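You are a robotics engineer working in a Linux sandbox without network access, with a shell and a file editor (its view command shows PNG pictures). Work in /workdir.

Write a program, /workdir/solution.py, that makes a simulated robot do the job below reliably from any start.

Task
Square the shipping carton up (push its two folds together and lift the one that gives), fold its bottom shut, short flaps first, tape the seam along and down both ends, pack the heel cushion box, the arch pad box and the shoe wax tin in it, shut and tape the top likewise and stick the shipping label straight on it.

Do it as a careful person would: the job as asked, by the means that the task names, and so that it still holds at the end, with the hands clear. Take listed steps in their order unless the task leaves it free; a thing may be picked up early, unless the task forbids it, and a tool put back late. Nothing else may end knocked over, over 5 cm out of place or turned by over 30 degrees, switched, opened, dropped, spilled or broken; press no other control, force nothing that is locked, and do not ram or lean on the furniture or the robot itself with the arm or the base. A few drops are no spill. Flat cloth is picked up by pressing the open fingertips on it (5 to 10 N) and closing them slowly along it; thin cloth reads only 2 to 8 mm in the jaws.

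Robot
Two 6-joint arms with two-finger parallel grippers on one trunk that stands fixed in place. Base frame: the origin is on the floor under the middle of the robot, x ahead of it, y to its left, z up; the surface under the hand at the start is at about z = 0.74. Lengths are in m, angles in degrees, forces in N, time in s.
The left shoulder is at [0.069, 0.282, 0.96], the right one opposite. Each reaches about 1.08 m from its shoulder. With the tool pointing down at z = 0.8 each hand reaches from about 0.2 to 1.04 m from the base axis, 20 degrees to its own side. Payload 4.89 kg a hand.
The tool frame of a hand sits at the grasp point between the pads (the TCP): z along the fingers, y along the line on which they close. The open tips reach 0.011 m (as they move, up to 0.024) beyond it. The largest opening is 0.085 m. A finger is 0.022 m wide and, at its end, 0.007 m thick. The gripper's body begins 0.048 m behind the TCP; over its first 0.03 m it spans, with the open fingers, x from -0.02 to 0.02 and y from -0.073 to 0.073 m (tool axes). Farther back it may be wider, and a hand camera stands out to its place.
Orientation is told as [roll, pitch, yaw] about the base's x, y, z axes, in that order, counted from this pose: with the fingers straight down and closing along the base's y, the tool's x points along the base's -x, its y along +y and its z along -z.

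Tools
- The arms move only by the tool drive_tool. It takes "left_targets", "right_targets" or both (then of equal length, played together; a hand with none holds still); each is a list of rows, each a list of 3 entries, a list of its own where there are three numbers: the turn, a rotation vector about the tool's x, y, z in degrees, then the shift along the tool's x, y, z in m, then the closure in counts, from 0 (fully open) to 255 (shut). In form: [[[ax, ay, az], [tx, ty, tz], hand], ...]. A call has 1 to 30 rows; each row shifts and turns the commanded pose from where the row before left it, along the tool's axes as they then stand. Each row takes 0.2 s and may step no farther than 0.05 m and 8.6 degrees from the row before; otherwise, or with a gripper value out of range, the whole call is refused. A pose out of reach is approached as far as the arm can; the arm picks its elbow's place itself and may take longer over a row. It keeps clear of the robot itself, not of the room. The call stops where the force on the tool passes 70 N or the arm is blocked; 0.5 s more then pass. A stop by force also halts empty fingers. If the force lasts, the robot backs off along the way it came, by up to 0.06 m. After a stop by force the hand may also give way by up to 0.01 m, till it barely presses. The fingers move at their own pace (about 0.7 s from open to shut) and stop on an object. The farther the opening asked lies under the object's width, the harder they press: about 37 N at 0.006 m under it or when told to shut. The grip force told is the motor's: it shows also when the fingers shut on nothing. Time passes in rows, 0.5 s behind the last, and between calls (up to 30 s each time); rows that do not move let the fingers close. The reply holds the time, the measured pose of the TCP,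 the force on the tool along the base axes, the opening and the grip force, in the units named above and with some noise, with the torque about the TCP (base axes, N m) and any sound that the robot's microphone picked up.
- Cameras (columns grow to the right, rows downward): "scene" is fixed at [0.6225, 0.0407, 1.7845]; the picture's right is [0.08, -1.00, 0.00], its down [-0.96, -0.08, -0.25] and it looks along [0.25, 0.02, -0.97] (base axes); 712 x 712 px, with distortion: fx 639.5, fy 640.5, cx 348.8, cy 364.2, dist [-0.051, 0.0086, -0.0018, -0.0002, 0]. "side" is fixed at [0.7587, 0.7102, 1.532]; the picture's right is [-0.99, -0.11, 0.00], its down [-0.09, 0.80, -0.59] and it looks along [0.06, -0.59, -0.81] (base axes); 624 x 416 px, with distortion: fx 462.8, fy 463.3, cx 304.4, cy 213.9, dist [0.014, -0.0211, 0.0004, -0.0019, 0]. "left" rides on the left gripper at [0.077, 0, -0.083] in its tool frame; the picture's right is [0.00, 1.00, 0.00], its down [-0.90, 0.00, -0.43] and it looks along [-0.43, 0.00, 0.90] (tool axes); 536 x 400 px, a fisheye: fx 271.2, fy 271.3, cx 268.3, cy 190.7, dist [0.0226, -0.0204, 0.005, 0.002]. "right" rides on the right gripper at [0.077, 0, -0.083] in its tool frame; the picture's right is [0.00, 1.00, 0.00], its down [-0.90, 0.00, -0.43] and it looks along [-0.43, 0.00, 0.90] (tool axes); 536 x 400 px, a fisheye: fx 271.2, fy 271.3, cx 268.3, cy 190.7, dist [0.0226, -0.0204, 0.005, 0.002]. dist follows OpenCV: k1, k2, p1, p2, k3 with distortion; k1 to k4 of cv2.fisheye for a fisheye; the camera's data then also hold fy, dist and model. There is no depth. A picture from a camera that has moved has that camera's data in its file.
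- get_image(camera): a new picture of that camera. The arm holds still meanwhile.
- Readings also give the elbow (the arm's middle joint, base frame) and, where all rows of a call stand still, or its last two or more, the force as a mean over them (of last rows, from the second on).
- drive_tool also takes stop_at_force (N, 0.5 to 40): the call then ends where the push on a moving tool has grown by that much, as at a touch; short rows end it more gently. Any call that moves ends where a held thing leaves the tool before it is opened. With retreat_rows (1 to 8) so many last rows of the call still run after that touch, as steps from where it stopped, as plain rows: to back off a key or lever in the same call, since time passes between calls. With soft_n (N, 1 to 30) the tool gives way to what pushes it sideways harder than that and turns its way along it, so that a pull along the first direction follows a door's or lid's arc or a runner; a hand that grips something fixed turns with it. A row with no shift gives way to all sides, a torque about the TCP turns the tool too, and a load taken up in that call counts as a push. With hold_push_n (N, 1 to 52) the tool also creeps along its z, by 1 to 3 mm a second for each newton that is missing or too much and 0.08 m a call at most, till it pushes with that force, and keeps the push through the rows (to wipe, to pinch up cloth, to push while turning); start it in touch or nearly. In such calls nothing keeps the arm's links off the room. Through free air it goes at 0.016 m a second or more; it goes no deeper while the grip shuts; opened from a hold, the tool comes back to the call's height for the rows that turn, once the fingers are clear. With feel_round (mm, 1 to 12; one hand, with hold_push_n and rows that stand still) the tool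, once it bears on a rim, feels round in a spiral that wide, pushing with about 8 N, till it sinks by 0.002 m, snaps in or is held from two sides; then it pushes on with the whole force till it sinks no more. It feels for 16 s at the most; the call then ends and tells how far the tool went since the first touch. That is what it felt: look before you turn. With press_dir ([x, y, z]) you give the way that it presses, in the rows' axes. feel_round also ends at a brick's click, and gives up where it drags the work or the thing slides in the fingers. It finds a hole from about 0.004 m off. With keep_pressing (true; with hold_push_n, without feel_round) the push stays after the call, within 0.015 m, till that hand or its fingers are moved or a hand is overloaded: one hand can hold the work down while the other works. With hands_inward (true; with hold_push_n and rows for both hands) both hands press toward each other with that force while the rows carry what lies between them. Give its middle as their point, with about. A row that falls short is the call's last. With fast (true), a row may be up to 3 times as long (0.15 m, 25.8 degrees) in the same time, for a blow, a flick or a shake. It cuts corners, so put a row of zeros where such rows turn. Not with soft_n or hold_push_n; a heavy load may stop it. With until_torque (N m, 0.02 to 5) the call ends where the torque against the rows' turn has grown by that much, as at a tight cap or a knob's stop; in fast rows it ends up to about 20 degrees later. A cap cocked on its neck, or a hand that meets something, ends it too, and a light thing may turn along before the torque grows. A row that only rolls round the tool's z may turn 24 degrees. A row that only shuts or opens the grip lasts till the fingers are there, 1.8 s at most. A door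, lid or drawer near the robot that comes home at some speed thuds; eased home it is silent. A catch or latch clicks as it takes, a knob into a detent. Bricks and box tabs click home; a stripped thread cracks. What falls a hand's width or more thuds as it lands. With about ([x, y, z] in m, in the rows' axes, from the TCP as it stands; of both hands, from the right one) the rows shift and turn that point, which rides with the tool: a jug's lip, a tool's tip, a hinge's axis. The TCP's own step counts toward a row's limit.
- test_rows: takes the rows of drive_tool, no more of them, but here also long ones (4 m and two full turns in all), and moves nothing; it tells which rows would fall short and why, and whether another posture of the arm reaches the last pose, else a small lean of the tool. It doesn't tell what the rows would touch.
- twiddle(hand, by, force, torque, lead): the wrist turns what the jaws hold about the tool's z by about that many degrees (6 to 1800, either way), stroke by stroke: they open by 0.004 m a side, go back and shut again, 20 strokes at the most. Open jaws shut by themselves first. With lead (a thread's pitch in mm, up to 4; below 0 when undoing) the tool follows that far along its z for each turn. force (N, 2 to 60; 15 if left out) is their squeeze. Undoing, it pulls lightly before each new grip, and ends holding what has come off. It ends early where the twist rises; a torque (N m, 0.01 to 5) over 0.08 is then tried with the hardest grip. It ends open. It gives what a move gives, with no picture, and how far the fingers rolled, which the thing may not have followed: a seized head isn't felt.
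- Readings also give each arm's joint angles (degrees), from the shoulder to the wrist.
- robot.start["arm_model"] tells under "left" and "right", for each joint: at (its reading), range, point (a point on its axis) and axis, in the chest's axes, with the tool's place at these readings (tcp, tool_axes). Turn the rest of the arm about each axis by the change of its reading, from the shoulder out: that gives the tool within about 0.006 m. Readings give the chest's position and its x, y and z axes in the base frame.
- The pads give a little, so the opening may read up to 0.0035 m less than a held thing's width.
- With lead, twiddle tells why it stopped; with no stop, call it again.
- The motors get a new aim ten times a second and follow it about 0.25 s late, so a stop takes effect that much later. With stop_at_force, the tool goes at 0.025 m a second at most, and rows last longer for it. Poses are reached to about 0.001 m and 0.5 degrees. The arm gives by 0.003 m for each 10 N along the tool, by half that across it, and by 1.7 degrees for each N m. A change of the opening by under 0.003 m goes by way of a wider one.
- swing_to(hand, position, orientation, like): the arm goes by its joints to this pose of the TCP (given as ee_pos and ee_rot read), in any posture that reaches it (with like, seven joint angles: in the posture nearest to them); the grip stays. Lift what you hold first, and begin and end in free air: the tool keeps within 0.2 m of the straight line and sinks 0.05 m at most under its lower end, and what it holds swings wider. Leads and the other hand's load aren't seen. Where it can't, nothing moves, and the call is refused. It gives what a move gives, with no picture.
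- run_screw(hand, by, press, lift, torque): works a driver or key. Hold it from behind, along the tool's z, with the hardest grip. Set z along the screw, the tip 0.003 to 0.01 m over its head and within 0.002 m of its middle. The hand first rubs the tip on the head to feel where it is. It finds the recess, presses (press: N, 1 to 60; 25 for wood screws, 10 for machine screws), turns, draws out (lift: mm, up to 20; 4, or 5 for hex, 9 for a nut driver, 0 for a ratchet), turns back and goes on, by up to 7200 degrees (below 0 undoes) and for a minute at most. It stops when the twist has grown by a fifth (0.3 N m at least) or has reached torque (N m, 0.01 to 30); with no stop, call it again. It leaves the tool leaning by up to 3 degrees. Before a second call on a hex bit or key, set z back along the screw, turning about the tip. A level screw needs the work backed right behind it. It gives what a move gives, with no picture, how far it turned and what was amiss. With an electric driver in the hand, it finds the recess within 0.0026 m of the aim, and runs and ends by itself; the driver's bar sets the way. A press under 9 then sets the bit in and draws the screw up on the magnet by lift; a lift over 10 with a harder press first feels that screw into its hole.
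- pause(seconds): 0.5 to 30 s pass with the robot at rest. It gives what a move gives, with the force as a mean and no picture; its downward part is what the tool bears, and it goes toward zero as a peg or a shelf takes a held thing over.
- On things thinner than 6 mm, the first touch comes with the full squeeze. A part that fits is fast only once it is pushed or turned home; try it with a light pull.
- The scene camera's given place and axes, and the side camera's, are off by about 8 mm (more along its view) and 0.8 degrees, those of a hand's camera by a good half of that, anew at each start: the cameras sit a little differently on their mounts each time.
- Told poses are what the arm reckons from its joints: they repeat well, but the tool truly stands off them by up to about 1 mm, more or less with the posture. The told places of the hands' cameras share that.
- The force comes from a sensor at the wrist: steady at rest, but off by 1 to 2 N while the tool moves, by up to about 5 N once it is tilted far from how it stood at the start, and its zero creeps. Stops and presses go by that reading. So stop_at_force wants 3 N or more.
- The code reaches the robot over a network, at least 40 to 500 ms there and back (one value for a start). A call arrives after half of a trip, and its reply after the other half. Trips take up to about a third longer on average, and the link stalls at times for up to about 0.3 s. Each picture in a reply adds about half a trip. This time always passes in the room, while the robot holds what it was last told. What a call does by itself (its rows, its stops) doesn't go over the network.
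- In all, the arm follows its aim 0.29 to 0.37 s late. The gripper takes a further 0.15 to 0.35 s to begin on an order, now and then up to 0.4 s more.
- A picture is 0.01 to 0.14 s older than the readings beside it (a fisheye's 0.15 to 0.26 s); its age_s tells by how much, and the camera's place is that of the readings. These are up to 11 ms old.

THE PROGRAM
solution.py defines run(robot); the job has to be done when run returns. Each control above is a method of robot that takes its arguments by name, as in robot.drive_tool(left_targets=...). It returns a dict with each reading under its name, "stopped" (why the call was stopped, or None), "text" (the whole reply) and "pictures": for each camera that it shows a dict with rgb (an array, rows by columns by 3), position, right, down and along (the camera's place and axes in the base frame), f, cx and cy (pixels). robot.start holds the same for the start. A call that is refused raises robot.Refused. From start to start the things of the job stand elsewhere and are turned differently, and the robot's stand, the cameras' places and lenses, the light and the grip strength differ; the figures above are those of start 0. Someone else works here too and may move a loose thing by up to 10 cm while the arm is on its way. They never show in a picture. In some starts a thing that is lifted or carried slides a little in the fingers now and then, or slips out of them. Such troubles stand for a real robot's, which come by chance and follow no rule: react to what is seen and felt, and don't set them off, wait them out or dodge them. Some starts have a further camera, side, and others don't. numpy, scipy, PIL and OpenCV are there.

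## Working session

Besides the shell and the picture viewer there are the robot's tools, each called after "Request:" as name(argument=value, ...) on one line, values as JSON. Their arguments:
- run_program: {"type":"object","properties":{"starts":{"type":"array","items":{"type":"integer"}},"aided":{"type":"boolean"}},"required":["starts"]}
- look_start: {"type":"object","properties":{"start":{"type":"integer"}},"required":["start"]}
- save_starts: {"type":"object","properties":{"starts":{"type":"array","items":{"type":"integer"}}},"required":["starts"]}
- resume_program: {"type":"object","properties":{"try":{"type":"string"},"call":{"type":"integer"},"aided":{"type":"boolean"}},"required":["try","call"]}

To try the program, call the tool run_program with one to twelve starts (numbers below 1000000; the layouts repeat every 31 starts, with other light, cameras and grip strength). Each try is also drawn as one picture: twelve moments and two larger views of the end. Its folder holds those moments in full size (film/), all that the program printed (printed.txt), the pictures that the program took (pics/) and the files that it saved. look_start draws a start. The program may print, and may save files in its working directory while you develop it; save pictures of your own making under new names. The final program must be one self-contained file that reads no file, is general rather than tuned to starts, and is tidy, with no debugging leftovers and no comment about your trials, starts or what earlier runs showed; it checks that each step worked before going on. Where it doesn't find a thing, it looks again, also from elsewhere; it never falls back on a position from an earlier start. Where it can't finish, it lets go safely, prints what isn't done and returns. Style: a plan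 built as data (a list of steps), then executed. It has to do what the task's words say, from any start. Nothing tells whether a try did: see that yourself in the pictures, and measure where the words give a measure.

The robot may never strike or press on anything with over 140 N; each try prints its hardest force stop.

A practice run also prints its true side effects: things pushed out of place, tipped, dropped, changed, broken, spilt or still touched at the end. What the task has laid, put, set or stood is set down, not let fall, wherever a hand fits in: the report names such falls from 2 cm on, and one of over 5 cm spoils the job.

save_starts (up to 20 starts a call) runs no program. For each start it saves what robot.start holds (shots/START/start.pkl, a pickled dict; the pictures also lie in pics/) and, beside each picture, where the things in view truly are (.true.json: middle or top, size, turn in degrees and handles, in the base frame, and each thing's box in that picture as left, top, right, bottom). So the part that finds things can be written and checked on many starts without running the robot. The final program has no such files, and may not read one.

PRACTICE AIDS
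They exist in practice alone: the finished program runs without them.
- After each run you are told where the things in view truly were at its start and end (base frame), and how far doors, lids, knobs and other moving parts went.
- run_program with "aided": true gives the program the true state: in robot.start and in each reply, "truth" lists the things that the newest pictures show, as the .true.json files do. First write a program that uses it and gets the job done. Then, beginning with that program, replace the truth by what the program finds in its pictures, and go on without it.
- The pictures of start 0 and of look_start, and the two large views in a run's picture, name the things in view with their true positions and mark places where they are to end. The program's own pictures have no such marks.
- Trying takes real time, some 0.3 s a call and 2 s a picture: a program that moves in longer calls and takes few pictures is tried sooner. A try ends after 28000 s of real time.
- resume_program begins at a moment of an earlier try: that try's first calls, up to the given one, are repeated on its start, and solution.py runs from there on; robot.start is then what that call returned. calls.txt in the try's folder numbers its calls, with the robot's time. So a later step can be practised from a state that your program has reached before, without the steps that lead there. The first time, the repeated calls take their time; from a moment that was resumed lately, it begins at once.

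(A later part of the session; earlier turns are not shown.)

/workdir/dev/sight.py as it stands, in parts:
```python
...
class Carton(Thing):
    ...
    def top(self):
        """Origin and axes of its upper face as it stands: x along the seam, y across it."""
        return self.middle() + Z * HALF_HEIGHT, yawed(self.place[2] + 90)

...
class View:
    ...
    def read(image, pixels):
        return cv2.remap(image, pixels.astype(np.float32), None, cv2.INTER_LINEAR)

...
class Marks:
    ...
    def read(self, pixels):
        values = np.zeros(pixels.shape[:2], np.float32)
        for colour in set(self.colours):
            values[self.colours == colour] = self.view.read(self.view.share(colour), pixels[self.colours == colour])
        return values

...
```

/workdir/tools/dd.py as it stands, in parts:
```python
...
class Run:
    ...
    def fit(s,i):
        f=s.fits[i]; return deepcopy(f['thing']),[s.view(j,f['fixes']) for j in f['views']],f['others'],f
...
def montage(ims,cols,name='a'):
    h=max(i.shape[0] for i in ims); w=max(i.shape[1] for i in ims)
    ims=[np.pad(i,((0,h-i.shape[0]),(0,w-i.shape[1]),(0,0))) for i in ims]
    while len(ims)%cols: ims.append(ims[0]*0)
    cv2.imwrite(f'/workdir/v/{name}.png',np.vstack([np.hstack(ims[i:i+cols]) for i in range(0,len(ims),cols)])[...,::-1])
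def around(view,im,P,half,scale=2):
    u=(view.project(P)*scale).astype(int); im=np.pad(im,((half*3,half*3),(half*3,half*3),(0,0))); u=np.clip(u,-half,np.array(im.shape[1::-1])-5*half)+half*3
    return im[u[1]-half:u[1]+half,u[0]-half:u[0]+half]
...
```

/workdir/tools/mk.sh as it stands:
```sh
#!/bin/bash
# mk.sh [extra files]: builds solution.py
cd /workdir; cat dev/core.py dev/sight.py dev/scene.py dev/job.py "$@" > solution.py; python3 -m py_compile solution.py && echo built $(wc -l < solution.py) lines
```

```bash
cd /workdir && sed -n '/== step 22/,$p' runs/048_start140/log.txt | cut -c1-150; cat > /tmp/a8.py <<'EOF'
exec(open('/workdir/tools/dd.py').read())
ims=[]
for name in sys.argv[1:]:
    R=Run(name)
    c=[c for c,(n,b) in R.d['states'].items() if n==23][0]
    i=[i for i,f in enumerate(R.fits) if f['call']>c and f['thing'].name=='carton'][0]
    th,views,others,f=R.fit(i)
    ims+=[around(views[0],cv2.resize(views[0].rgb,None,fx=2,fy=2),th.top()[0]+Z*0.05,200)]+[v.rgb for v in views[1:]]
    th,views,others,f=R.fit(len(R.fits)-1)
    ims.append(views[1].rgb)
montage(ims,4)
EOF
python3 /tmp/a8.py 048_start140 048_start124 048_start137 048_start149
```

```text
== step 22 peel the label off the feeder after call 401 rss 329
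402 801.4 peel_label:1755/tr/ap[15] |r 564 -425 828 F2.4 -1.5 -0.5 o30.4
406 804.6 peel_label:1756[3] |r 606 -414 825 F1.6 -1.4 -0.5 o30.4
407 806.4 peel_label:1757[5] |r 607 -414 831 F5.6 -0.3 5.8 o1.1
408 809.8 peel_label:1758[13] |r 626 -409 953 F2.3 -1.5 -1.4 o0.4
409 814.0 peel_label:1761/tr[15] |l 802 75 993 F-0.6 1.8 0.2 o85.1 |r 690 -46 996 F1.2 -0.7 -1.0 o0.4
== step 23 stick the label on after call 411 rss 329
412 816.8 lay_label:1779/tr/ap[1] |l 802 74 993 F-0.1 1.2 0.6 o85.1 |r 690 -46 996 F1.0 -0.3 -1.8 o0.4
   loc#64 carton 738.6 -38.1 49.7 87.7 90.0 88.2 270.0 | sh 0.85 fm 88 n 336 fits 1 cpu 0.2
417 823.7 lay_label:1781[19] |r 661 -22 872 F1.2 0.3 -1.0 o0.4
      choose [ 0. -8.  0.] 0.012
418 830.9 lay_label:1785/tr[30] |l 755 -82 906 F-1.0 1.2 0.5 o50.3
419 832.5 lay_label:1785/tr[4] |l 750 -95 901 F-0.5 1.3 0.1 o50.3
420 836.1 lay_label:1786[14] |l 723 -70 869 F-1.9 2.5 4.9 o50.7
421 837.7 lay_label:1788[4] |r 661 -22 873 F1.0 -0.6 -1.6 o8.0
422 841.0 lay_label:1789[13] |r 606 24 940 F1.5 -0.6 -2.1 o8.0
423 846.4 lay_label:1790[23] |l 675 -31 932 F-1.1 0.9 -0.6 o50.3
== step 24 check the label after call 423 rss 329
424 854.0 check_label:1794/tr/fi[30] |l 684 111 1061 F-0.5 0.4 1.2 o85.1 |r 724 -196 1061 F-0.4 0.8 -0.6 o84.7
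   loc#65 carton 738.9 -38.2 49.3 86.9 92.0 88.6 270.0 | sh 0.92 fm 122 n 469 fits 4 cpu 0.9
   loc#66 label 715.1 -69.4 137.2 106.5 | sh 0.92 fm 46 n 165 fits 1 cpu 0.1
== step 25 take the hands away after call 428 rss 329
429 861.0 withdraw:1803/tr[13] |l 620 420 1080 F0.4 0.3 0.0 o85.1 |r 620 -420 1080 F-0.9 1.0 -0.3 o84.7
PRINT The carton is packed, taped and labelled.
```

View /workdir/v/a.png

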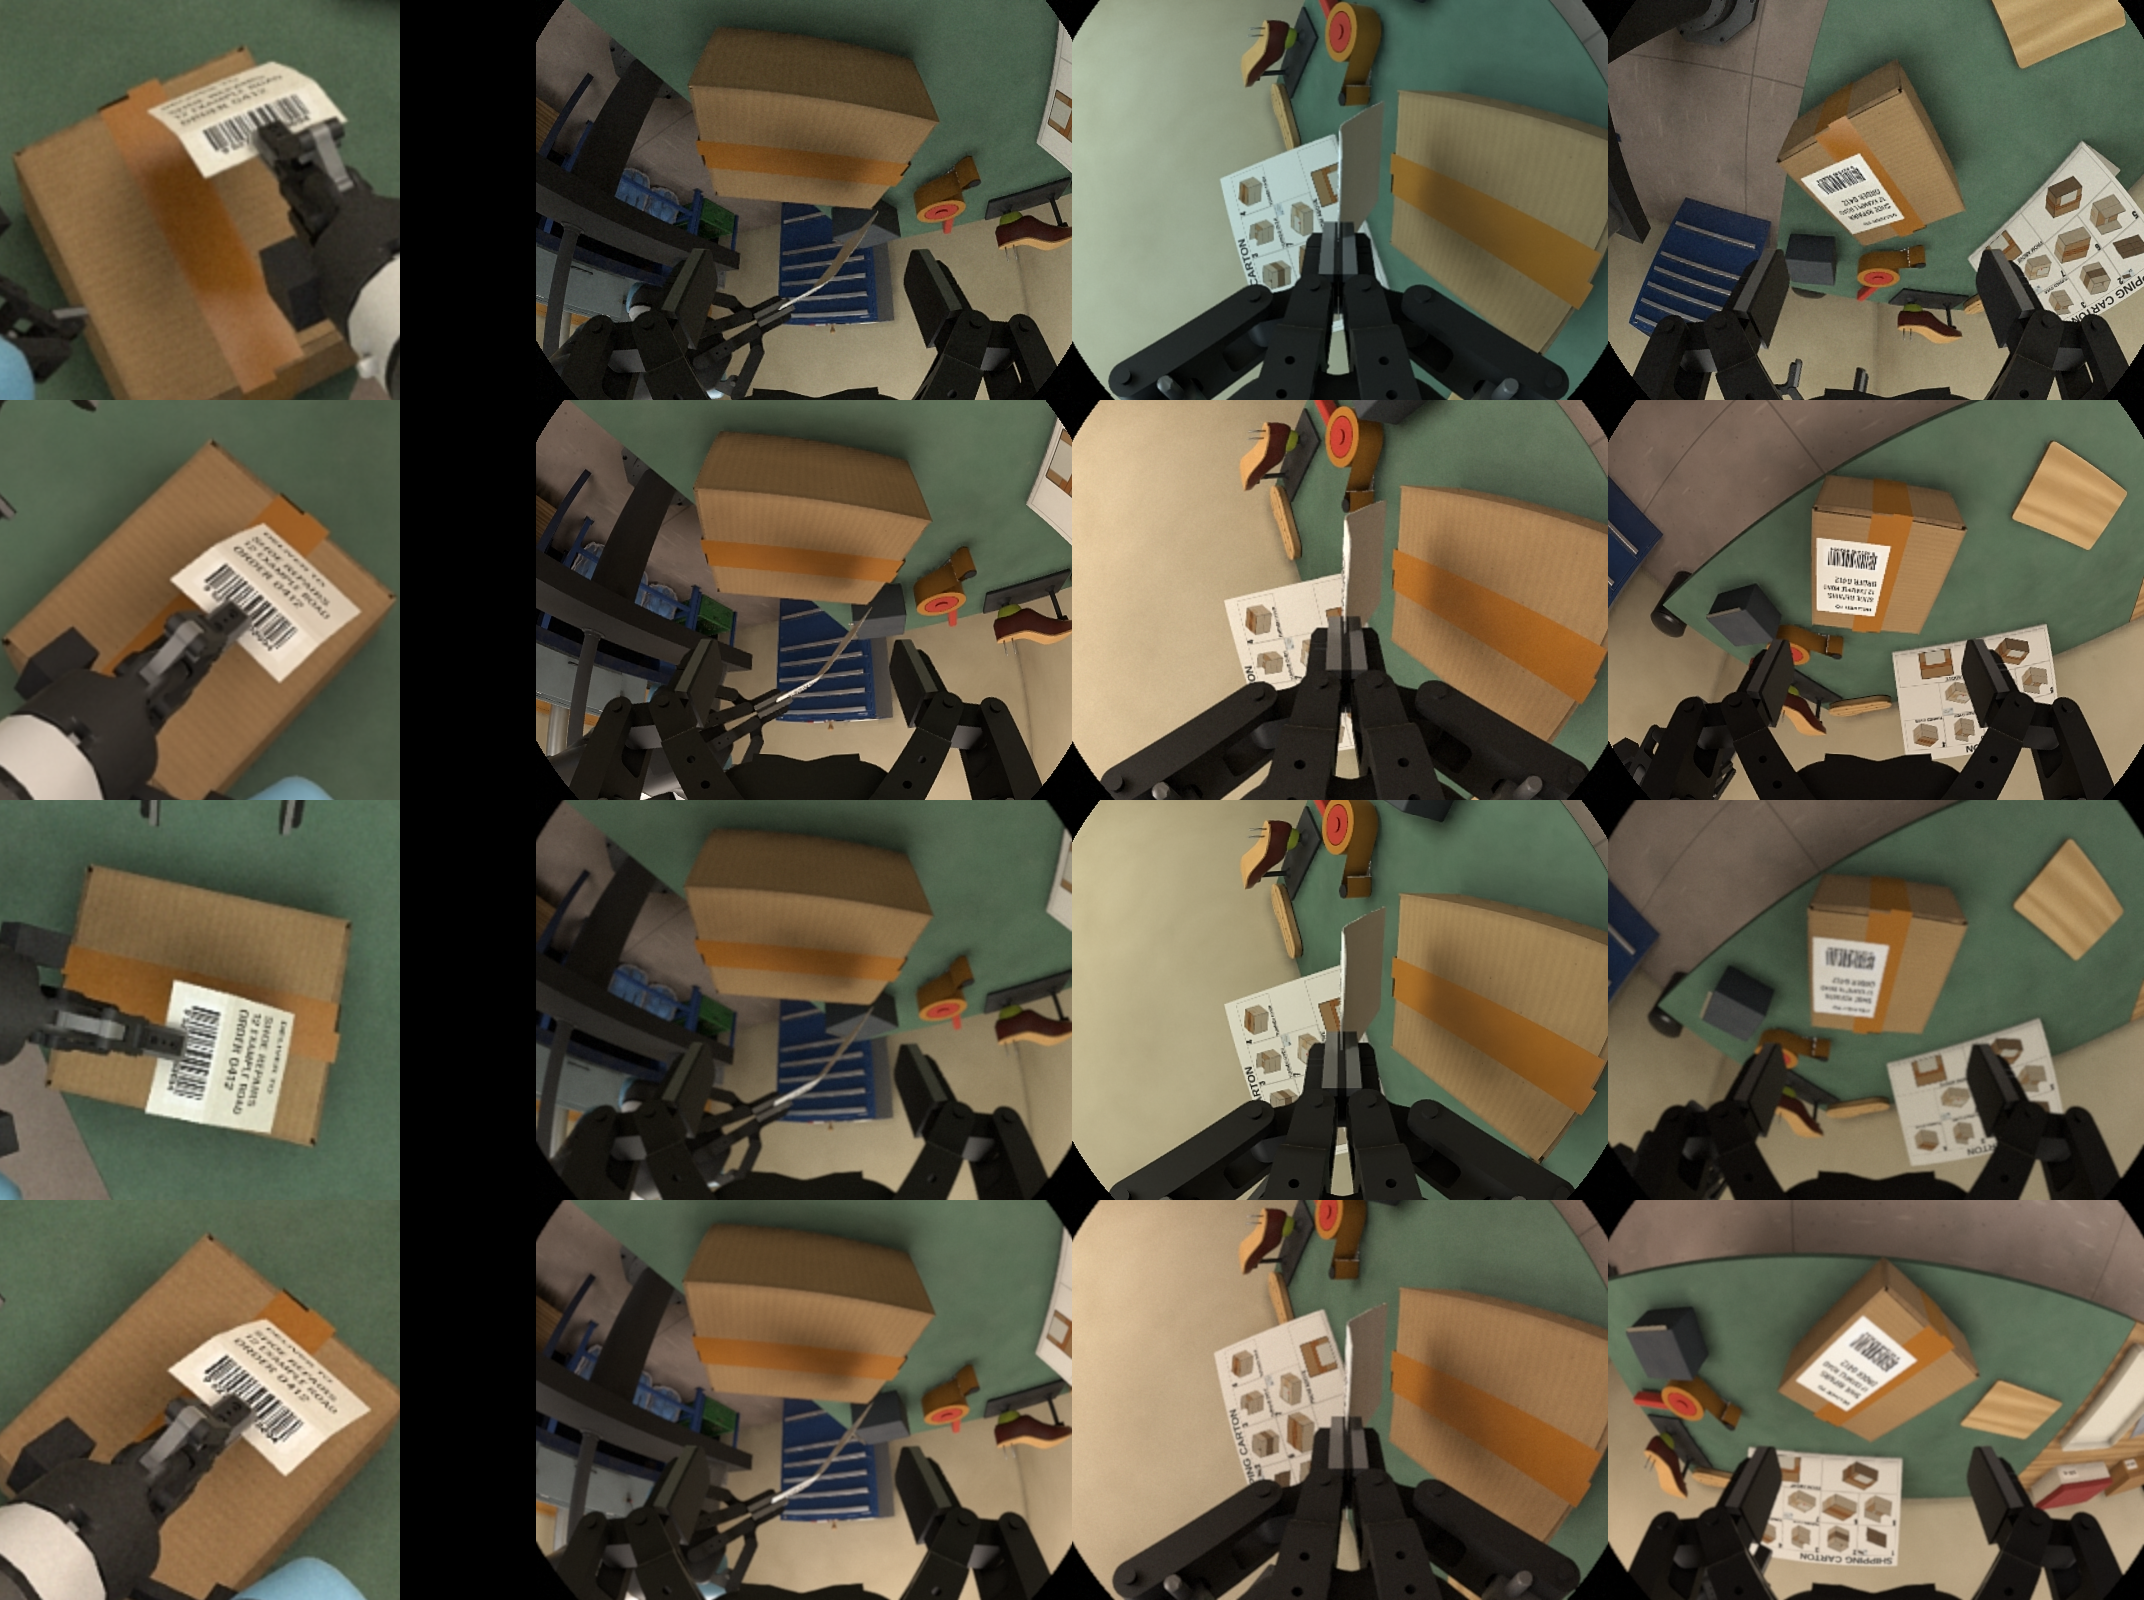

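```bash
cd /workdir && tools/mk.sh dev/dbg.py && wc -l dev/*.py solution.py && python3 -c "import ast;ast.parse(open('solution.py').read())" && ls runs | tail -5
```

```text
built 2097 lines
   452 dev/core.py
   167 dev/dbg.py
    39 dev/dbg_old.py
    19 dev/e1.py
    29 dev/e10.py
    15 dev/e11.py
    25 dev/e12.py
    31 dev/e13.py
    19 dev/e2.py
    28 dev/e3.py
    27 dev/e4.py
    42 dev/e5.py
    34 dev/e6.py
    38 dev/e7.py
    34 dev/e8.py
     7 dev/e9.py
   753 dev/job.py
    47 dev/kin.py
    96 dev/lib0.py
    44 dev/ops.py
    21 dev/s1.py
   190 dev/scene.py
   535 dev/sight.py
    13 dev/stray.py
    12 dev/tp.py
    21 dev/tumble.py
    33 dev/x1.py
  2097 solution.py
  4868 total
048_start148
048_start149
048_start152
048_start153
049_start124
```

Request:
run_program(starts=[173,179,183,166,155,157,160,163,168,171,176,181])

```text
start 173: the program ran to its end; ended at 786 s after 410 calls; force stops 0; side effects: none; picture: runs/050_start173/film.png
truly, at the start (base frame, m): shipping carton middle [0.815, 0.251, 0.742], turned -78.0 degrees; heel cushion box middle [0.926, 0.434, 0.767], turned -6.0 degrees; shipping carton inside top [0.771, 0.241, 0.833], turned -78.0 degrees; arch pad box middle [0.935, 0.514, 0.764], turned -6.0 degrees; shoe wax tin middle [0.944, 0.592, 0.761], turned -6.0 degrees; shipping label middle [0.712, -0.153, 0.815], turned -79.0 degrees; label feeder middle [0.726, -0.15, 0.777], turned -79.0 degrees; shipping carton back bottom flap middle [0.759, 0.055, 0.752], turned to 0.0 degrees (shut 90.0, open 0.0); shipping carton right bottom flap middle [0.767, 0.036, 0.745], turned to -0.0 degrees (shut 90.0, open 0.0); shipping carton left bottom flap middle [0.72, 0.251, 0.749], turned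 to 0.0 degrees (shut 90.0, open 0.0); shipping carton front bottom flap middle [0.721, 0.23, 0.742], turned to 0.0 degrees (shut 90.0, open 0.0)
truly, at the end (base frame, m): shipping carton middle [0.794, 0.217, 0.792], turned -40.0 degrees; heel cushion box middle [0.727, 0.194, 0.765], turned 51.0 degrees; shipping carton inside top [0.735, 0.147, 0.748], turned -40.0 degrees; arch pad box middle [0.78, 0.142, 0.762], turned 50.0 degrees; shoe wax tin middle [0.677, 0.127, 0.76], turned -62.0 degrees; shipping label middle [0.715, 0.113, 0.845], turned -130.0 degrees; shipping carton left top flap middle [0.688, 0.189, 0.839], turned to 89.9 degrees (shut 90.0, open 0.0); shipping carton left wall middle [0.651, 0.217, 0.792], turned to 87.9 degrees (shut 90.0, open 0.0); shipping carton front top flap middle [0.765, 0.182, 0.843], turned to 90.1 degrees (shut 90.0, open 0.0); shipping carton back top flap middle [0.71, 0.108, 0.843], turned to 90.1 degrees (shut 90.0, open 0.0); shipping carton left bottom flap middle [0.688, 0.189, 0.745], turned to 89.7 degrees (shut 90.0, open 0.0); label feeder middle [0.726, -0.15, 0.777], turned -79.0 degrees; shipping carton right top flap middle [0.787, 0.101, 0.839], turned to 89.9 degrees (shut 90.0, open 0.0); shipping carton front bottom flap middle [0.765, 0.182, 0.742], turned to 90.0 degrees (shut 90.0, open 0.0)
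truly, parts that move: shipping carton back bottom flap turns from 90 (shut) to 0 (open) degrees: 0 at the start, 0 to 90.3 on the way, 90 at the end; shipping carton right bottom flap turns from 90 (shut) to 0 (open) degrees: -0 at the start, -0 to 123.5 on the way, 89.7 at the end; shipping carton left bottom flap turns from 90 (shut) to 0 (open) degrees: 0 at the start, 0 to 115.7 on the way, 89.7 at the end; shipping carton front bottom flap turns from 90 (shut) to 0 (open) degrees: 0 at the start, 0 to 90.3 on the way, 90 at the end; shipping carton left wall turns from 90 (shut) to 0 (open) degrees: 2 at the start, 2 to 132.1 on the way, 87.9 at the end; shipping carton left top flap turns from 90 (shut) to 0 (open) degrees: 0 at the start, 0 to 113.2 on the way, 89.9 at the end; shipping carton front top flap turns from 90 (shut) to 0 (open) degrees: 0 at the start, -1 to 90.3 on the way, 90.1 at the end; shipping carton back wall turns from 90 (shut) to 0 (open) degrees: 178 at the start, 47.9 to 178 on the way, 92.1 at the end
Trouble while trying to pack the arch pad box: the arch pad box is not in the fingers.
The carton is packed, taped and labelled.

start 179: the program ran to its end; ended at 830 s after 455 calls; force stops 0; side effects: none; picture: runs/050_start179/film.png
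truly, at the start (base frame, m): shipping carton middle [0.834, 0.259, 0.742], turned -103.0 degrees; heel cushion box middle [0.818, 0.618, 0.767], turned 130.0 degrees; shipping carton inside top [0.79, 0.27, 0.833], turned -103.0 degrees; arch pad box middle [0.757, 0.566, 0.764], turned 130.0 degrees; shoe wax tin middle [0.697, 0.516, 0.761], turned 130.0 degrees; shipping label middle [0.715, -0.129, 0.815], turned -55.0 degrees; label feeder middle [0.726, -0.122, 0.777], turned -55.0 degrees; shipping carton right bottom flap middle [0.697, 0.086, 0.745], turned to -0.0 degrees (shut 90.0, open 0.0); shipping carton back bottom flap middle [0.698, 0.107, 0.752], turned to 0.0 degrees (shut 90.0, open 0.0); shipping carton back wall middle [0.792, 0.084, 0.752], turned to 178.0 degrees (shut 90.0, open 0.0); shipping carton left bottom flap middle [0.748, 0.3, 0.749], turned to 0.0 degrees (shut 90.0, open 0.0); shipping carton front bottom flap middle [0.74, 0.282, 0.742], turned to 0.0 degrees (shut 90.0, open 0.0); shipping carton back top flap middle [0.885, 0.062, 0.752], turned to 0.0 degrees (shut 90.0, open 0.0); red tape gun middle [0.892, -0.224, 0.769], turned 89.0 degrees
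truly, at the end (base frame, m): shipping carton middle [0.796, 0.226, 0.792], turned -39.0 degrees; heel cushion box middle [0.73, 0.202, 0.765], turned 51.0 degrees; shipping carton inside top [0.738, 0.155, 0.748], turned -39.0 degrees; arch pad box middle [0.78, 0.149, 0.762], turned 50.0 degrees; shoe wax tin middle [0.676, 0.138, 0.76], turned 134.0 degrees; shipping label middle [0.716, 0.122, 0.845], turned -129.0 degrees; shipping carton left top flap middle [0.689, 0.197, 0.839], turned to 89.9 degrees (shut 90.0, open 0.0); shipping carton left wall middle [0.653, 0.225, 0.792], turned to 88.6 degrees (shut 90.0, open 0.0); shipping carton front top flap middle [0.767, 0.191, 0.843], turned to 90.1 degrees (shut 90.0, open 0.0); order board middle [0.759, 0.568, 0.744], turned 130.0 degrees; shipping carton back top flap middle [0.712, 0.117, 0.843], turned to 90.1 degrees (shut 90.0, open 0.0); shipping carton left bottom flap middle [0.689, 0.197, 0.745], turned to 89.7 degrees (shut 90.0, open 0.0); shipping carton right top flap middle [0.79, 0.111, 0.839], turned to 89.9 degrees (shut 90.0, open 0.0); shipping carton front bottom flap middle [0.767, 0.191, 0.742], turned to 90.0 degrees (shut 90.0, open 0.0); label feeder middle [0.726, -0.122, 0.777], turned -55.0 degrees; shipping carton back wall middle [0.683, 0.082, 0.792], turned to 91.4 degrees (shut 90.0, open 0.0)
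truly, parts that move: shipping carton right bottom flap turns from 90 (shut) to 0 (open) degrees: -0 at the start, -0 to 124.8 on the way, 89.7 at the end; shipping carton back bottom flap turns from 90 (shut) to 0 (open) degrees: 0 at the start, 0 to 90.3 on the way, 90 at the end; shipping carton back wall turns from 90 (shut) to 0 (open) degrees: 178 at the start, 48.7 to 178 on the way, 91.4 at the end; shipping carton left bottom flap turns from 90 (shut) to 0 (open) degrees: 0 at the start, 0 to 115.2 on the way, 89.7 at the end; shipping carton front bottom flap turns from 90 (shut) to 0 (open) degrees: 0 at the start, 0 to 90.3 on the way, 90 at the end; shipping carton back top flap turns from 90 (shut) to 0 (open) degrees: 0 at the start, 0 to 90.3 on the way, 90.1 at the end; shipping carton left wall turns from 90 (shut) to 0 (open) degrees: 2 at the start, 2 to 131.3 on the way, 88.6 at the end; shipping carton left top flap turns from 90 (shut) to 0 (open) degrees: 0 at the start, 0 to 113.5 on the way, 89.9 at the end
Trouble while trying to pack the heel cushion box: a move was stopped in row 13 (left hand): the held thing left the tool.
Trouble while trying to pack the shoe wax tin: the shoe wax tin is not in the carton.
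Trouble while trying to pack the shoe wax tin: the shoe wax tin is not to be seen.
Trouble while trying to pack the shoe wax tin: the shoe wax tin is not to be seen.
The carton is packed, taped and labelled.

start 183: the program ran to its end; ended at 469 s after 251 calls; force stops 3, the hardest at 70 N; side effects: none; picture: runs/050_start183/film.png
truly, at the start (base frame, m): heel cushion box middle [0.7, 0.561, 0.767], turned -154.0 degrees; shipping carton inside top [0.776, 0.211, 0.833], turned -92.0 degrees; arch pad box middle [0.736, 0.489, 0.764], turned -154.0 degrees; shoe wax tin middle [0.77, 0.419, 0.761], turned -154.0 degrees; shipping label middle [0.677, -0.138, 0.815], turned -100.0 degrees; label feeder middle [0.69, -0.141, 0.777], turned -100.0 degrees; shipping carton back bottom flap middle [0.719, 0.032, 0.752], turned to 0.0 degrees (shut 90.0, open 0.0); shipping carton right bottom flap middle [0.722, 0.012, 0.745], turned to -0.0 degrees (shut 90.0, open 0.0); order board middle [0.735, 0.491, 0.744], turned -154.0 degrees; shipping carton back wall middle [0.815, 0.029, 0.752], turned to 178.0 degrees (shut 90.0, open 0.0); shipping carton front bottom flap middle [0.725, 0.212, 0.742], turned to 0.0 degrees (shut 90.0, open 0.0); shipping carton left bottom flap middle [0.729, 0.232, 0.749], turned to 0.0 degrees (shut 90.0, open 0.0); shipping carton back top flap middle [0.912, 0.027, 0.752], turned to 0.0 degrees (shut 90.0, open 0.0); red tape gun middle [0.898, -0.266, 0.769], turned 95.0 degrees; shipping carton left wall middle [0.821, 0.229, 0.749], turned to 2.0 degrees (shut 90.0, open 0.0)
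truly, at the end (base frame, m): shipping carton middle [0.641, 0.105, 0.881], turned -42.0 degrees; heel cushion box middle [0.7, 0.561, 0.767], turned -154.0 degrees; shipping carton inside top [0.703, 0.173, 0.926], turned -42.0 degrees; arch pad box middle [0.736, 0.489, 0.764], turned -154.0 degrees; shoe wax tin middle [0.77, 0.419, 0.761], turned -154.0 degrees; shipping label middle [0.677, -0.138, 0.815], turned -100.0 degrees; shipping carton left bottom flap middle [0.655, 0.214, 0.929], turned to 89.0 degrees (shut 90.0, open 0.0); shipping carton left wall middle [0.622, 0.246, 0.881], turned to 87.9 degrees (shut 90.0, open 0.0); shipping carton back bottom flap middle [0.744, 0.21, 0.96], turned to 53.2 degrees (shut 90.0, open 0.0); shipping carton back wall middle [0.769, 0.237, 0.881], turned to 92.1 degrees (shut 90.0, open 0.0); shipping carton front bottom flap middle [0.665, 0.132, 0.959], turned to 53.2 degrees (shut 90.0, open 0.0); shipping carton left top flap middle [0.622, 0.246, 0.789], turned to -0.0 degrees (shut 90.0, open 0.0); shipping carton right bottom flap middle [0.755, 0.127, 0.929], turned to 89.0 degrees (shut 90.0, open 0.0); order board middle [0.735, 0.491, 0.744], turned -154.0 degrees; shipping carton back top flap middle [0.768, 0.236, 0.785], turned to 1.3 degrees (shut 90.0, open 0.0); shipping carton right wall middle [0.788, 0.096, 0.881], turned to 87.9 degrees (shut 90.0, open 0.0)
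truly, parts that move: shipping carton back bottom flap turns from 90 (shut) to 0 (open) degrees: 0 at the start, 0 to 90.3 on the way, 53.2 at the end; shipping carton right bottom flap turns from 90 (shut) to 0 (open) degrees: -0 at the start, -0 to 124.2 on the way, 89 at the end; shipping carton back wall turns from 90 (shut) to 0 (open) degrees: 178 at the start, 48.6 to 178 on the way, 92.1 at the end; shipping carton front bottom flap turns from 90 (shut) to 0 (open) degrees: 0 at the start, 0 to 90.3 on the way, 53.2 at the end; shipping carton left bottom flap turns from 90 (shut) to 0 (open) degrees: 0 at the start, 0 to 114.7 on the way, 89 at the end; shipping carton back top flap turns from 90 (shut) to 0 (open) degrees: 0 at the start, 0 to 1.9 on the way, 1.3 at the end; shipping carton left wall turns from 90 (shut) to 0 (open) degrees: 2 at the start, 2 to 131.4 on the way, 87.9 at the end; shipping carton left top flap turns from 90 (shut) to 0 (open) degrees: 0 at the start, 0 to 0 on the way, -0 at the end
Trouble while trying to tape the bottom: a move was stopped in row 7 (right hand): the held thing left the tool.
Trouble while trying to tape the bottom: the tape gun has slipped out of the fingers.
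Trouble while trying to tape the bottom: the tape gun has slipped out of the fingers.
Trouble while trying to tape the bottom: a move was stopped in row 2 (right hand): the force on the tool passed its limit at 70 N (the readings are from after the stop).
Trouble while trying to tape the bottom: a move was stopped in row 2 (right hand): the force on the tool passed its limit at 70 N (the readings are from after the stop).
Trouble while trying to tape the bottom: the tape gun has slipped out of the fingers.
Not done: tape the bottom; put the gun back; check the bottom tape; lay the carton on its side; stand it top up; turn its top seam to the gun; pack the heel cushion box; pack the arch pad box; pack the shoe wax tin; fold the short top flaps; fold the long top flaps; tape the top; put the gun back; check the top tape; peel the label off the feeder; stick the label on; check the label; take the hands away.

start 166: the program ran to its end; ended at 927 s after 469 calls; force stops 0; side effects: none; picture: runs/050_start166/film.png
truly, at the start (base frame, m): shipping carton middle [0.807, 0.081, 0.742], turned -85.0 degrees; heel cushion box middle [0.841, 0.351, 0.767], turned -110.0 degrees; shipping carton inside top [0.762, 0.077, 0.833], turned -85.0 degrees; arch pad box middle [0.916, 0.323, 0.764], turned -110.0 degrees; shoe wax tin middle [0.991, 0.296, 0.761], turned -110.0 degrees; shipping label middle [0.784, -0.286, 0.815], turned -88.0 degrees; shipping carton back bottom flap middle [0.726, -0.106, 0.752], turned to 0.0 degrees (shut 90.0, open 0.0); shipping carton left bottom flap middle [0.713, 0.093, 0.749], turned to 0.0 degrees (shut 90.0, open 0.0); label feeder middle [0.798, -0.285, 0.777], turned -88.0 degrees; shipping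 carton front bottom flap middle [0.711, 0.073, 0.742], turned to 0.0 degrees (shut 90.0, open 0.0); order board middle [0.915, 0.324, 0.744], turned -110.0 degrees
truly, at the end (base frame, m): shipping carton middle [0.792, 0.111, 0.792], turned -40.0 degrees; heel cushion box middle [0.727, 0.086, 0.765], turned -129.0 degrees; shipping carton inside top [0.733, 0.041, 0.748], turned -40.0 degrees; arch pad box middle [0.776, 0.035, 0.762], turned -130.0 degrees; shoe wax tin middle [0.675, 0.022, 0.76], turned 180.0 degrees; shipping label middle [0.713, 0.008, 0.845], turned -129.0 degrees; label feeder middle [0.798, -0.285, 0.777], turned -88.0 degrees; shipping carton left top flap middle [0.685, 0.083, 0.839], turned to 89.9 degrees (shut 90.0, open 0.0); shipping carton left wall middle [0.649, 0.111, 0.792], turned to 88.5 degrees (shut 90.0, open 0.0); shipping carton front top flap middle [0.763, 0.076, 0.843], turned to 90.1 degrees (shut 90.0, open 0.0)
truly, parts that move: shipping carton back bottom flap turns from 90 (shut) to 0 (open) degrees: 0 at the start, 0 to 90.3 on the way, 90 at the end; shipping carton left bottom flap turns from 90 (shut) to 0 (open) degrees: 0 at the start, 0 to 115.5 on the way, 89.7 at the end; shipping carton front bottom flap turns from 90 (shut) to 0 (open) degrees: 0 at the start, -2.4 to 90.3 on the way, 90 at the end; shipping carton left wall turns from 90 (shut) to 0 (open) degrees: 2 at the start, 2 to 132 on the way, 88.5 at the end; shipping carton left top flap turns from 90 (shut) to 0 (open) degrees: 0 at the start, 0 to 113.1 on the way, 89.9 at the end; shipping carton back wall turns from 90 (shut) to 0 (open) degrees: 178 at the start, 48 to 178 on the way, 91.5 at the end; shipping carton front top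 flap turns from 90 (shut) to 0 (open) degrees: 0 at the start, -1.4 to 90.3 on the way, 90.1 at the end; shipping carton back top flap turns from 90 (shut) to 0 (open) degrees: 0 at the start, 0 to 90.3 on the way, 90.1 at the end
Trouble while trying to tape the bottom: the tape has torn.
Trouble while trying to tape the top: the tape gun has slid in the fingers.
The carton is packed, taped and labelled.

start 155: the program ran to its end; ended at 788 s after 391 calls; force stops 0; side effects: none; picture: runs/050_start155/film.png
truly, at the start (base frame, m): shipping carton middle [0.845, 0.09, 0.742], turned -107.0 degrees; heel cushion box middle [0.872, 0.439, 0.767], turned 136.0 degrees; shipping carton inside top [0.803, 0.103, 0.833], turned -107.0 degrees; arch pad box middle [0.817, 0.381, 0.764], turned 136.0 degrees; shoe wax tin middle [0.762, 0.324, 0.761], turned 136.0 degrees; shipping label middle [0.718, -0.301, 0.815], turned -104.0 degrees; shipping carton right bottom flap middle [0.698, -0.073, 0.745], turned to -0.0 degrees (shut 90.0, open 0.0); shipping carton back bottom flap middle [0.7, -0.053, 0.752], turned to 0.0 degrees (shut 90.0, open 0.0); label feeder middle [0.731, -0.304, 0.777], turned -104.0 degrees; shipping carton back wall middle [0.792, -0.082, 0.752], turned to 178.0 degrees (shut 90.0, open 0.0); shipping carton back top flap middle [0.884, -0.11, 0.752], turned to 0.0 degrees (shut 90.0, open 0.0); shipping carton front bottom flap middle [0.753, 0.119, 0.742], turned to 0.0 degrees (shut 90.0, open 0.0); shipping carton left bottom flap middle [0.763, 0.137, 0.749], turned to 0.0 degrees (shut 90.0, open 0.0); red tape gun middle [0.883, -0.338, 0.769], turned 90.0 degrees; order board middle [0.818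, 0.382, 0.744], turned 136.0 degrees; shipping carton left wall middle [0.851, 0.109, 0.749], turned to 2.0 degrees (shut 90.0, open 0.0)
truly, at the end (base frame, m): shipping carton middle [0.796, 0.1, 0.792], turned -41.0 degrees; heel cushion box middle [0.73, 0.075, 0.765], turned 51.0 degrees; shipping carton inside top [0.736, 0.03, 0.748], turned -41.0 degrees; arch pad box middle [0.778, 0.024, 0.762], turned 50.0 degrees; shoe wax tin middle [0.676, 0.014, 0.774], turned 141.0 degrees; shipping label middle [0.716, -0.001, 0.845], turned -131.0 degrees; label feeder middle [0.731, -0.304, 0.777], turned -104.0 degrees; order board middle [0.818, 0.382, 0.744], turned 136.0 degrees; red tape gun middle [0.884, -0.337, 0.769], turned 89.0 degrees; shipping carton left top flap middle [0.688, 0.073, 0.839], turned to 89.9 degrees (shut 90.0, open 0.0); shipping carton left wall middle [0.653, 0.102, 0.792], turned to 88.6 degrees (shut 90.0, open 0.0)
truly, parts that move: shipping carton right bottom flap turns from 90 (shut) to 0 (open) degrees: -0 at the start, -0 to 122.9 on the way, 89.7 at the end; shipping carton back bottom flap turns from 90 (shut) to 0 (open) degrees: 0 at the start, 0 to 90.3 on the way, 90 at the end; shipping carton back wall turns from 90 (shut) to 0 (open) degrees: 178 at the start, 48.6 to 178 on the way, 91.4 at the end; shipping carton back top flap turns from 90 (shut) to 0 (open) degrees: 0 at the start, -0.3 to 90.3 on the way, 90.1 at the end; shipping carton front bottom flap turns from 90 (shut) to 0 (open) degrees: 0 at the start, 0 to 90.3 on the way, 90 at the end; shipping carton left bottom flap turns from 90 (shut) to 0 (open) degrees: 0 at the start, 0 to 116.1 on the way, 89.7 at the end; shipping carton left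 wall turns from 90 (shut) to 0 (open) degrees: 2 at the start, 2 to 131.4 on the way, 88.6 at the end; shipping carton left top flap turns from 90 (shut) to 0 (open) degrees: 0 at the start, 0 to 113.5 on the way, 89.9 at the end
The carton is packed, taped and labelled.

start 157: the program ran to its end; ended at 750 s after 396 calls; force stops 0; side effects: none; picture: runs/050_start157/film.png
truly, at the start (base frame, m): shipping carton middle [0.788, 0.07, 0.742], turned -90.0 degrees; heel cushion box middle [0.853, 0.449, 0.767], turned -171.0 degrees; shipping carton inside top [0.743, 0.07, 0.833], turned -90.0 degrees; arch pad box middle [0.865, 0.37, 0.764], turned -171.0 degrees; shoe wax tin middle [0.877, 0.292, 0.761], turned -171.0 degrees; shipping label middle [0.709, -0.34, 0.815], turned -90.0 degrees; shipping carton back bottom flap middle [0.692, -0.11, 0.752], turned to 0.0 degrees (shut 90.0, open 0.0); shipping carton right bottom flap middle [0.696, -0.13, 0.745], turned to -0.0 degrees (shut 90.0, open 0.0); shipping carton back wall middle [0.788, -0.11, 0.752], turned to 178.0 degrees (shut 90.0, open 0.0); shipping carton right wall middle [0.788, -0.13, 0.745], turned to 2.0 degrees (shut 90.0, open 0.0); order board middle [0.865, 0.372, 0.744], turned -171.0 degrees; label feeder middle [0.723, -0.34, 0.777], turned -90.0 degrees; shipping carton front bottom flap middle [0.692, 0.07, 0.742], turned to 0.0 degrees (shut 90.0, open 0.0); shipping carton left bottom flap middle [0.696, 0.09, 0.749], turned to 0.0 degrees (shut 90.0, open 0.0); shipping carton back top flap middle [0.884, -0.11, 0.752], turned to 0.0 degrees (shut 90.0, open 0.0); shipping carton left wall middle [0.788, 0.09, 0.749], turned to 2.0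 degrees (shut 90.0, open 0.0)
truly, at the end (base frame, m): shipping carton middle [0.793, 0.099, 0.792], turned -39.0 degrees; heel cushion box middle [0.728, 0.073, 0.765], turned -129.0 degrees; shipping carton inside top [0.735, 0.028, 0.748], turned -39.0 degrees; arch pad box middle [0.778, 0.021, 0.762], turned -129.0 degrees; shoe wax tin middle [0.675, 0.007, 0.76], turned -159.0 degrees; shipping label middle [0.714, -0.003, 0.845], turned -129.0 degrees; label feeder middle [0.723, -0.34, 0.777], turned -90.0 degrees; red tape gun middle [0.885, -0.405, 0.769], turned 89.0 degrees; order board middle [0.865, 0.372, 0.744], turned -171.0 degrees; shipping carton left top flap middle [0.687, 0.069, 0.839], turned to 89.9 degrees (shut 90.0, open 0.0); shipping carton left wall middle [0.65, 0.097, 0.792], turned to 88.0 degrees (shut 90.0, open 0.0)
truly, parts that move: shipping carton back bottom flap turns from 90 (shut) to 0 (open) degrees: 0 at the start, 0 to 90.3 on the way, 90 at the end; shipping carton right bottom flap turns from 90 (shut) to 0 (open) degrees: -0 at the start, -0 to 123.5 on the way, 89.7 at the end; shipping carton back wall turns from 90 (shut) to 0 (open) degrees: 178 at the start, 48.6 to 178 on the way, 92 at the end; shipping carton right wall turns from 90 (shut) to 0 (open) degrees: 2 at the start, 2 to 131.4 on the way, 88 at the end; shipping carton front bottom flap turns from 90 (shut) to 0 (open) degrees: 0 at the start, 0 to 90.3 on the way, 90 at the end; shipping carton left bottom flap turns from 90 (shut) to 0 (open) degrees: 0 at the start, 0 to 116.1 on the way, 89.7 at the end; shipping carton back top flap turns from 90 (shut) to 0 (open) degrees: 0 at the start, -0.4 to 90.3 on the way, 90.1 at the end;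 shipping carton left wall turns from 90 (shut) to 0 (open) degrees: 2 at the start, 2 to 131.4 on the way, 88 at the end
Trouble while trying to pack the shoe wax tin: the shoe wax tin is not in the fingers.
The carton is packed, taped and labelled.

start 160: the program ran to its end; ended at 870 s after 409 calls; force stops 0; side effects: none; picture: runs/050_start160/film.png
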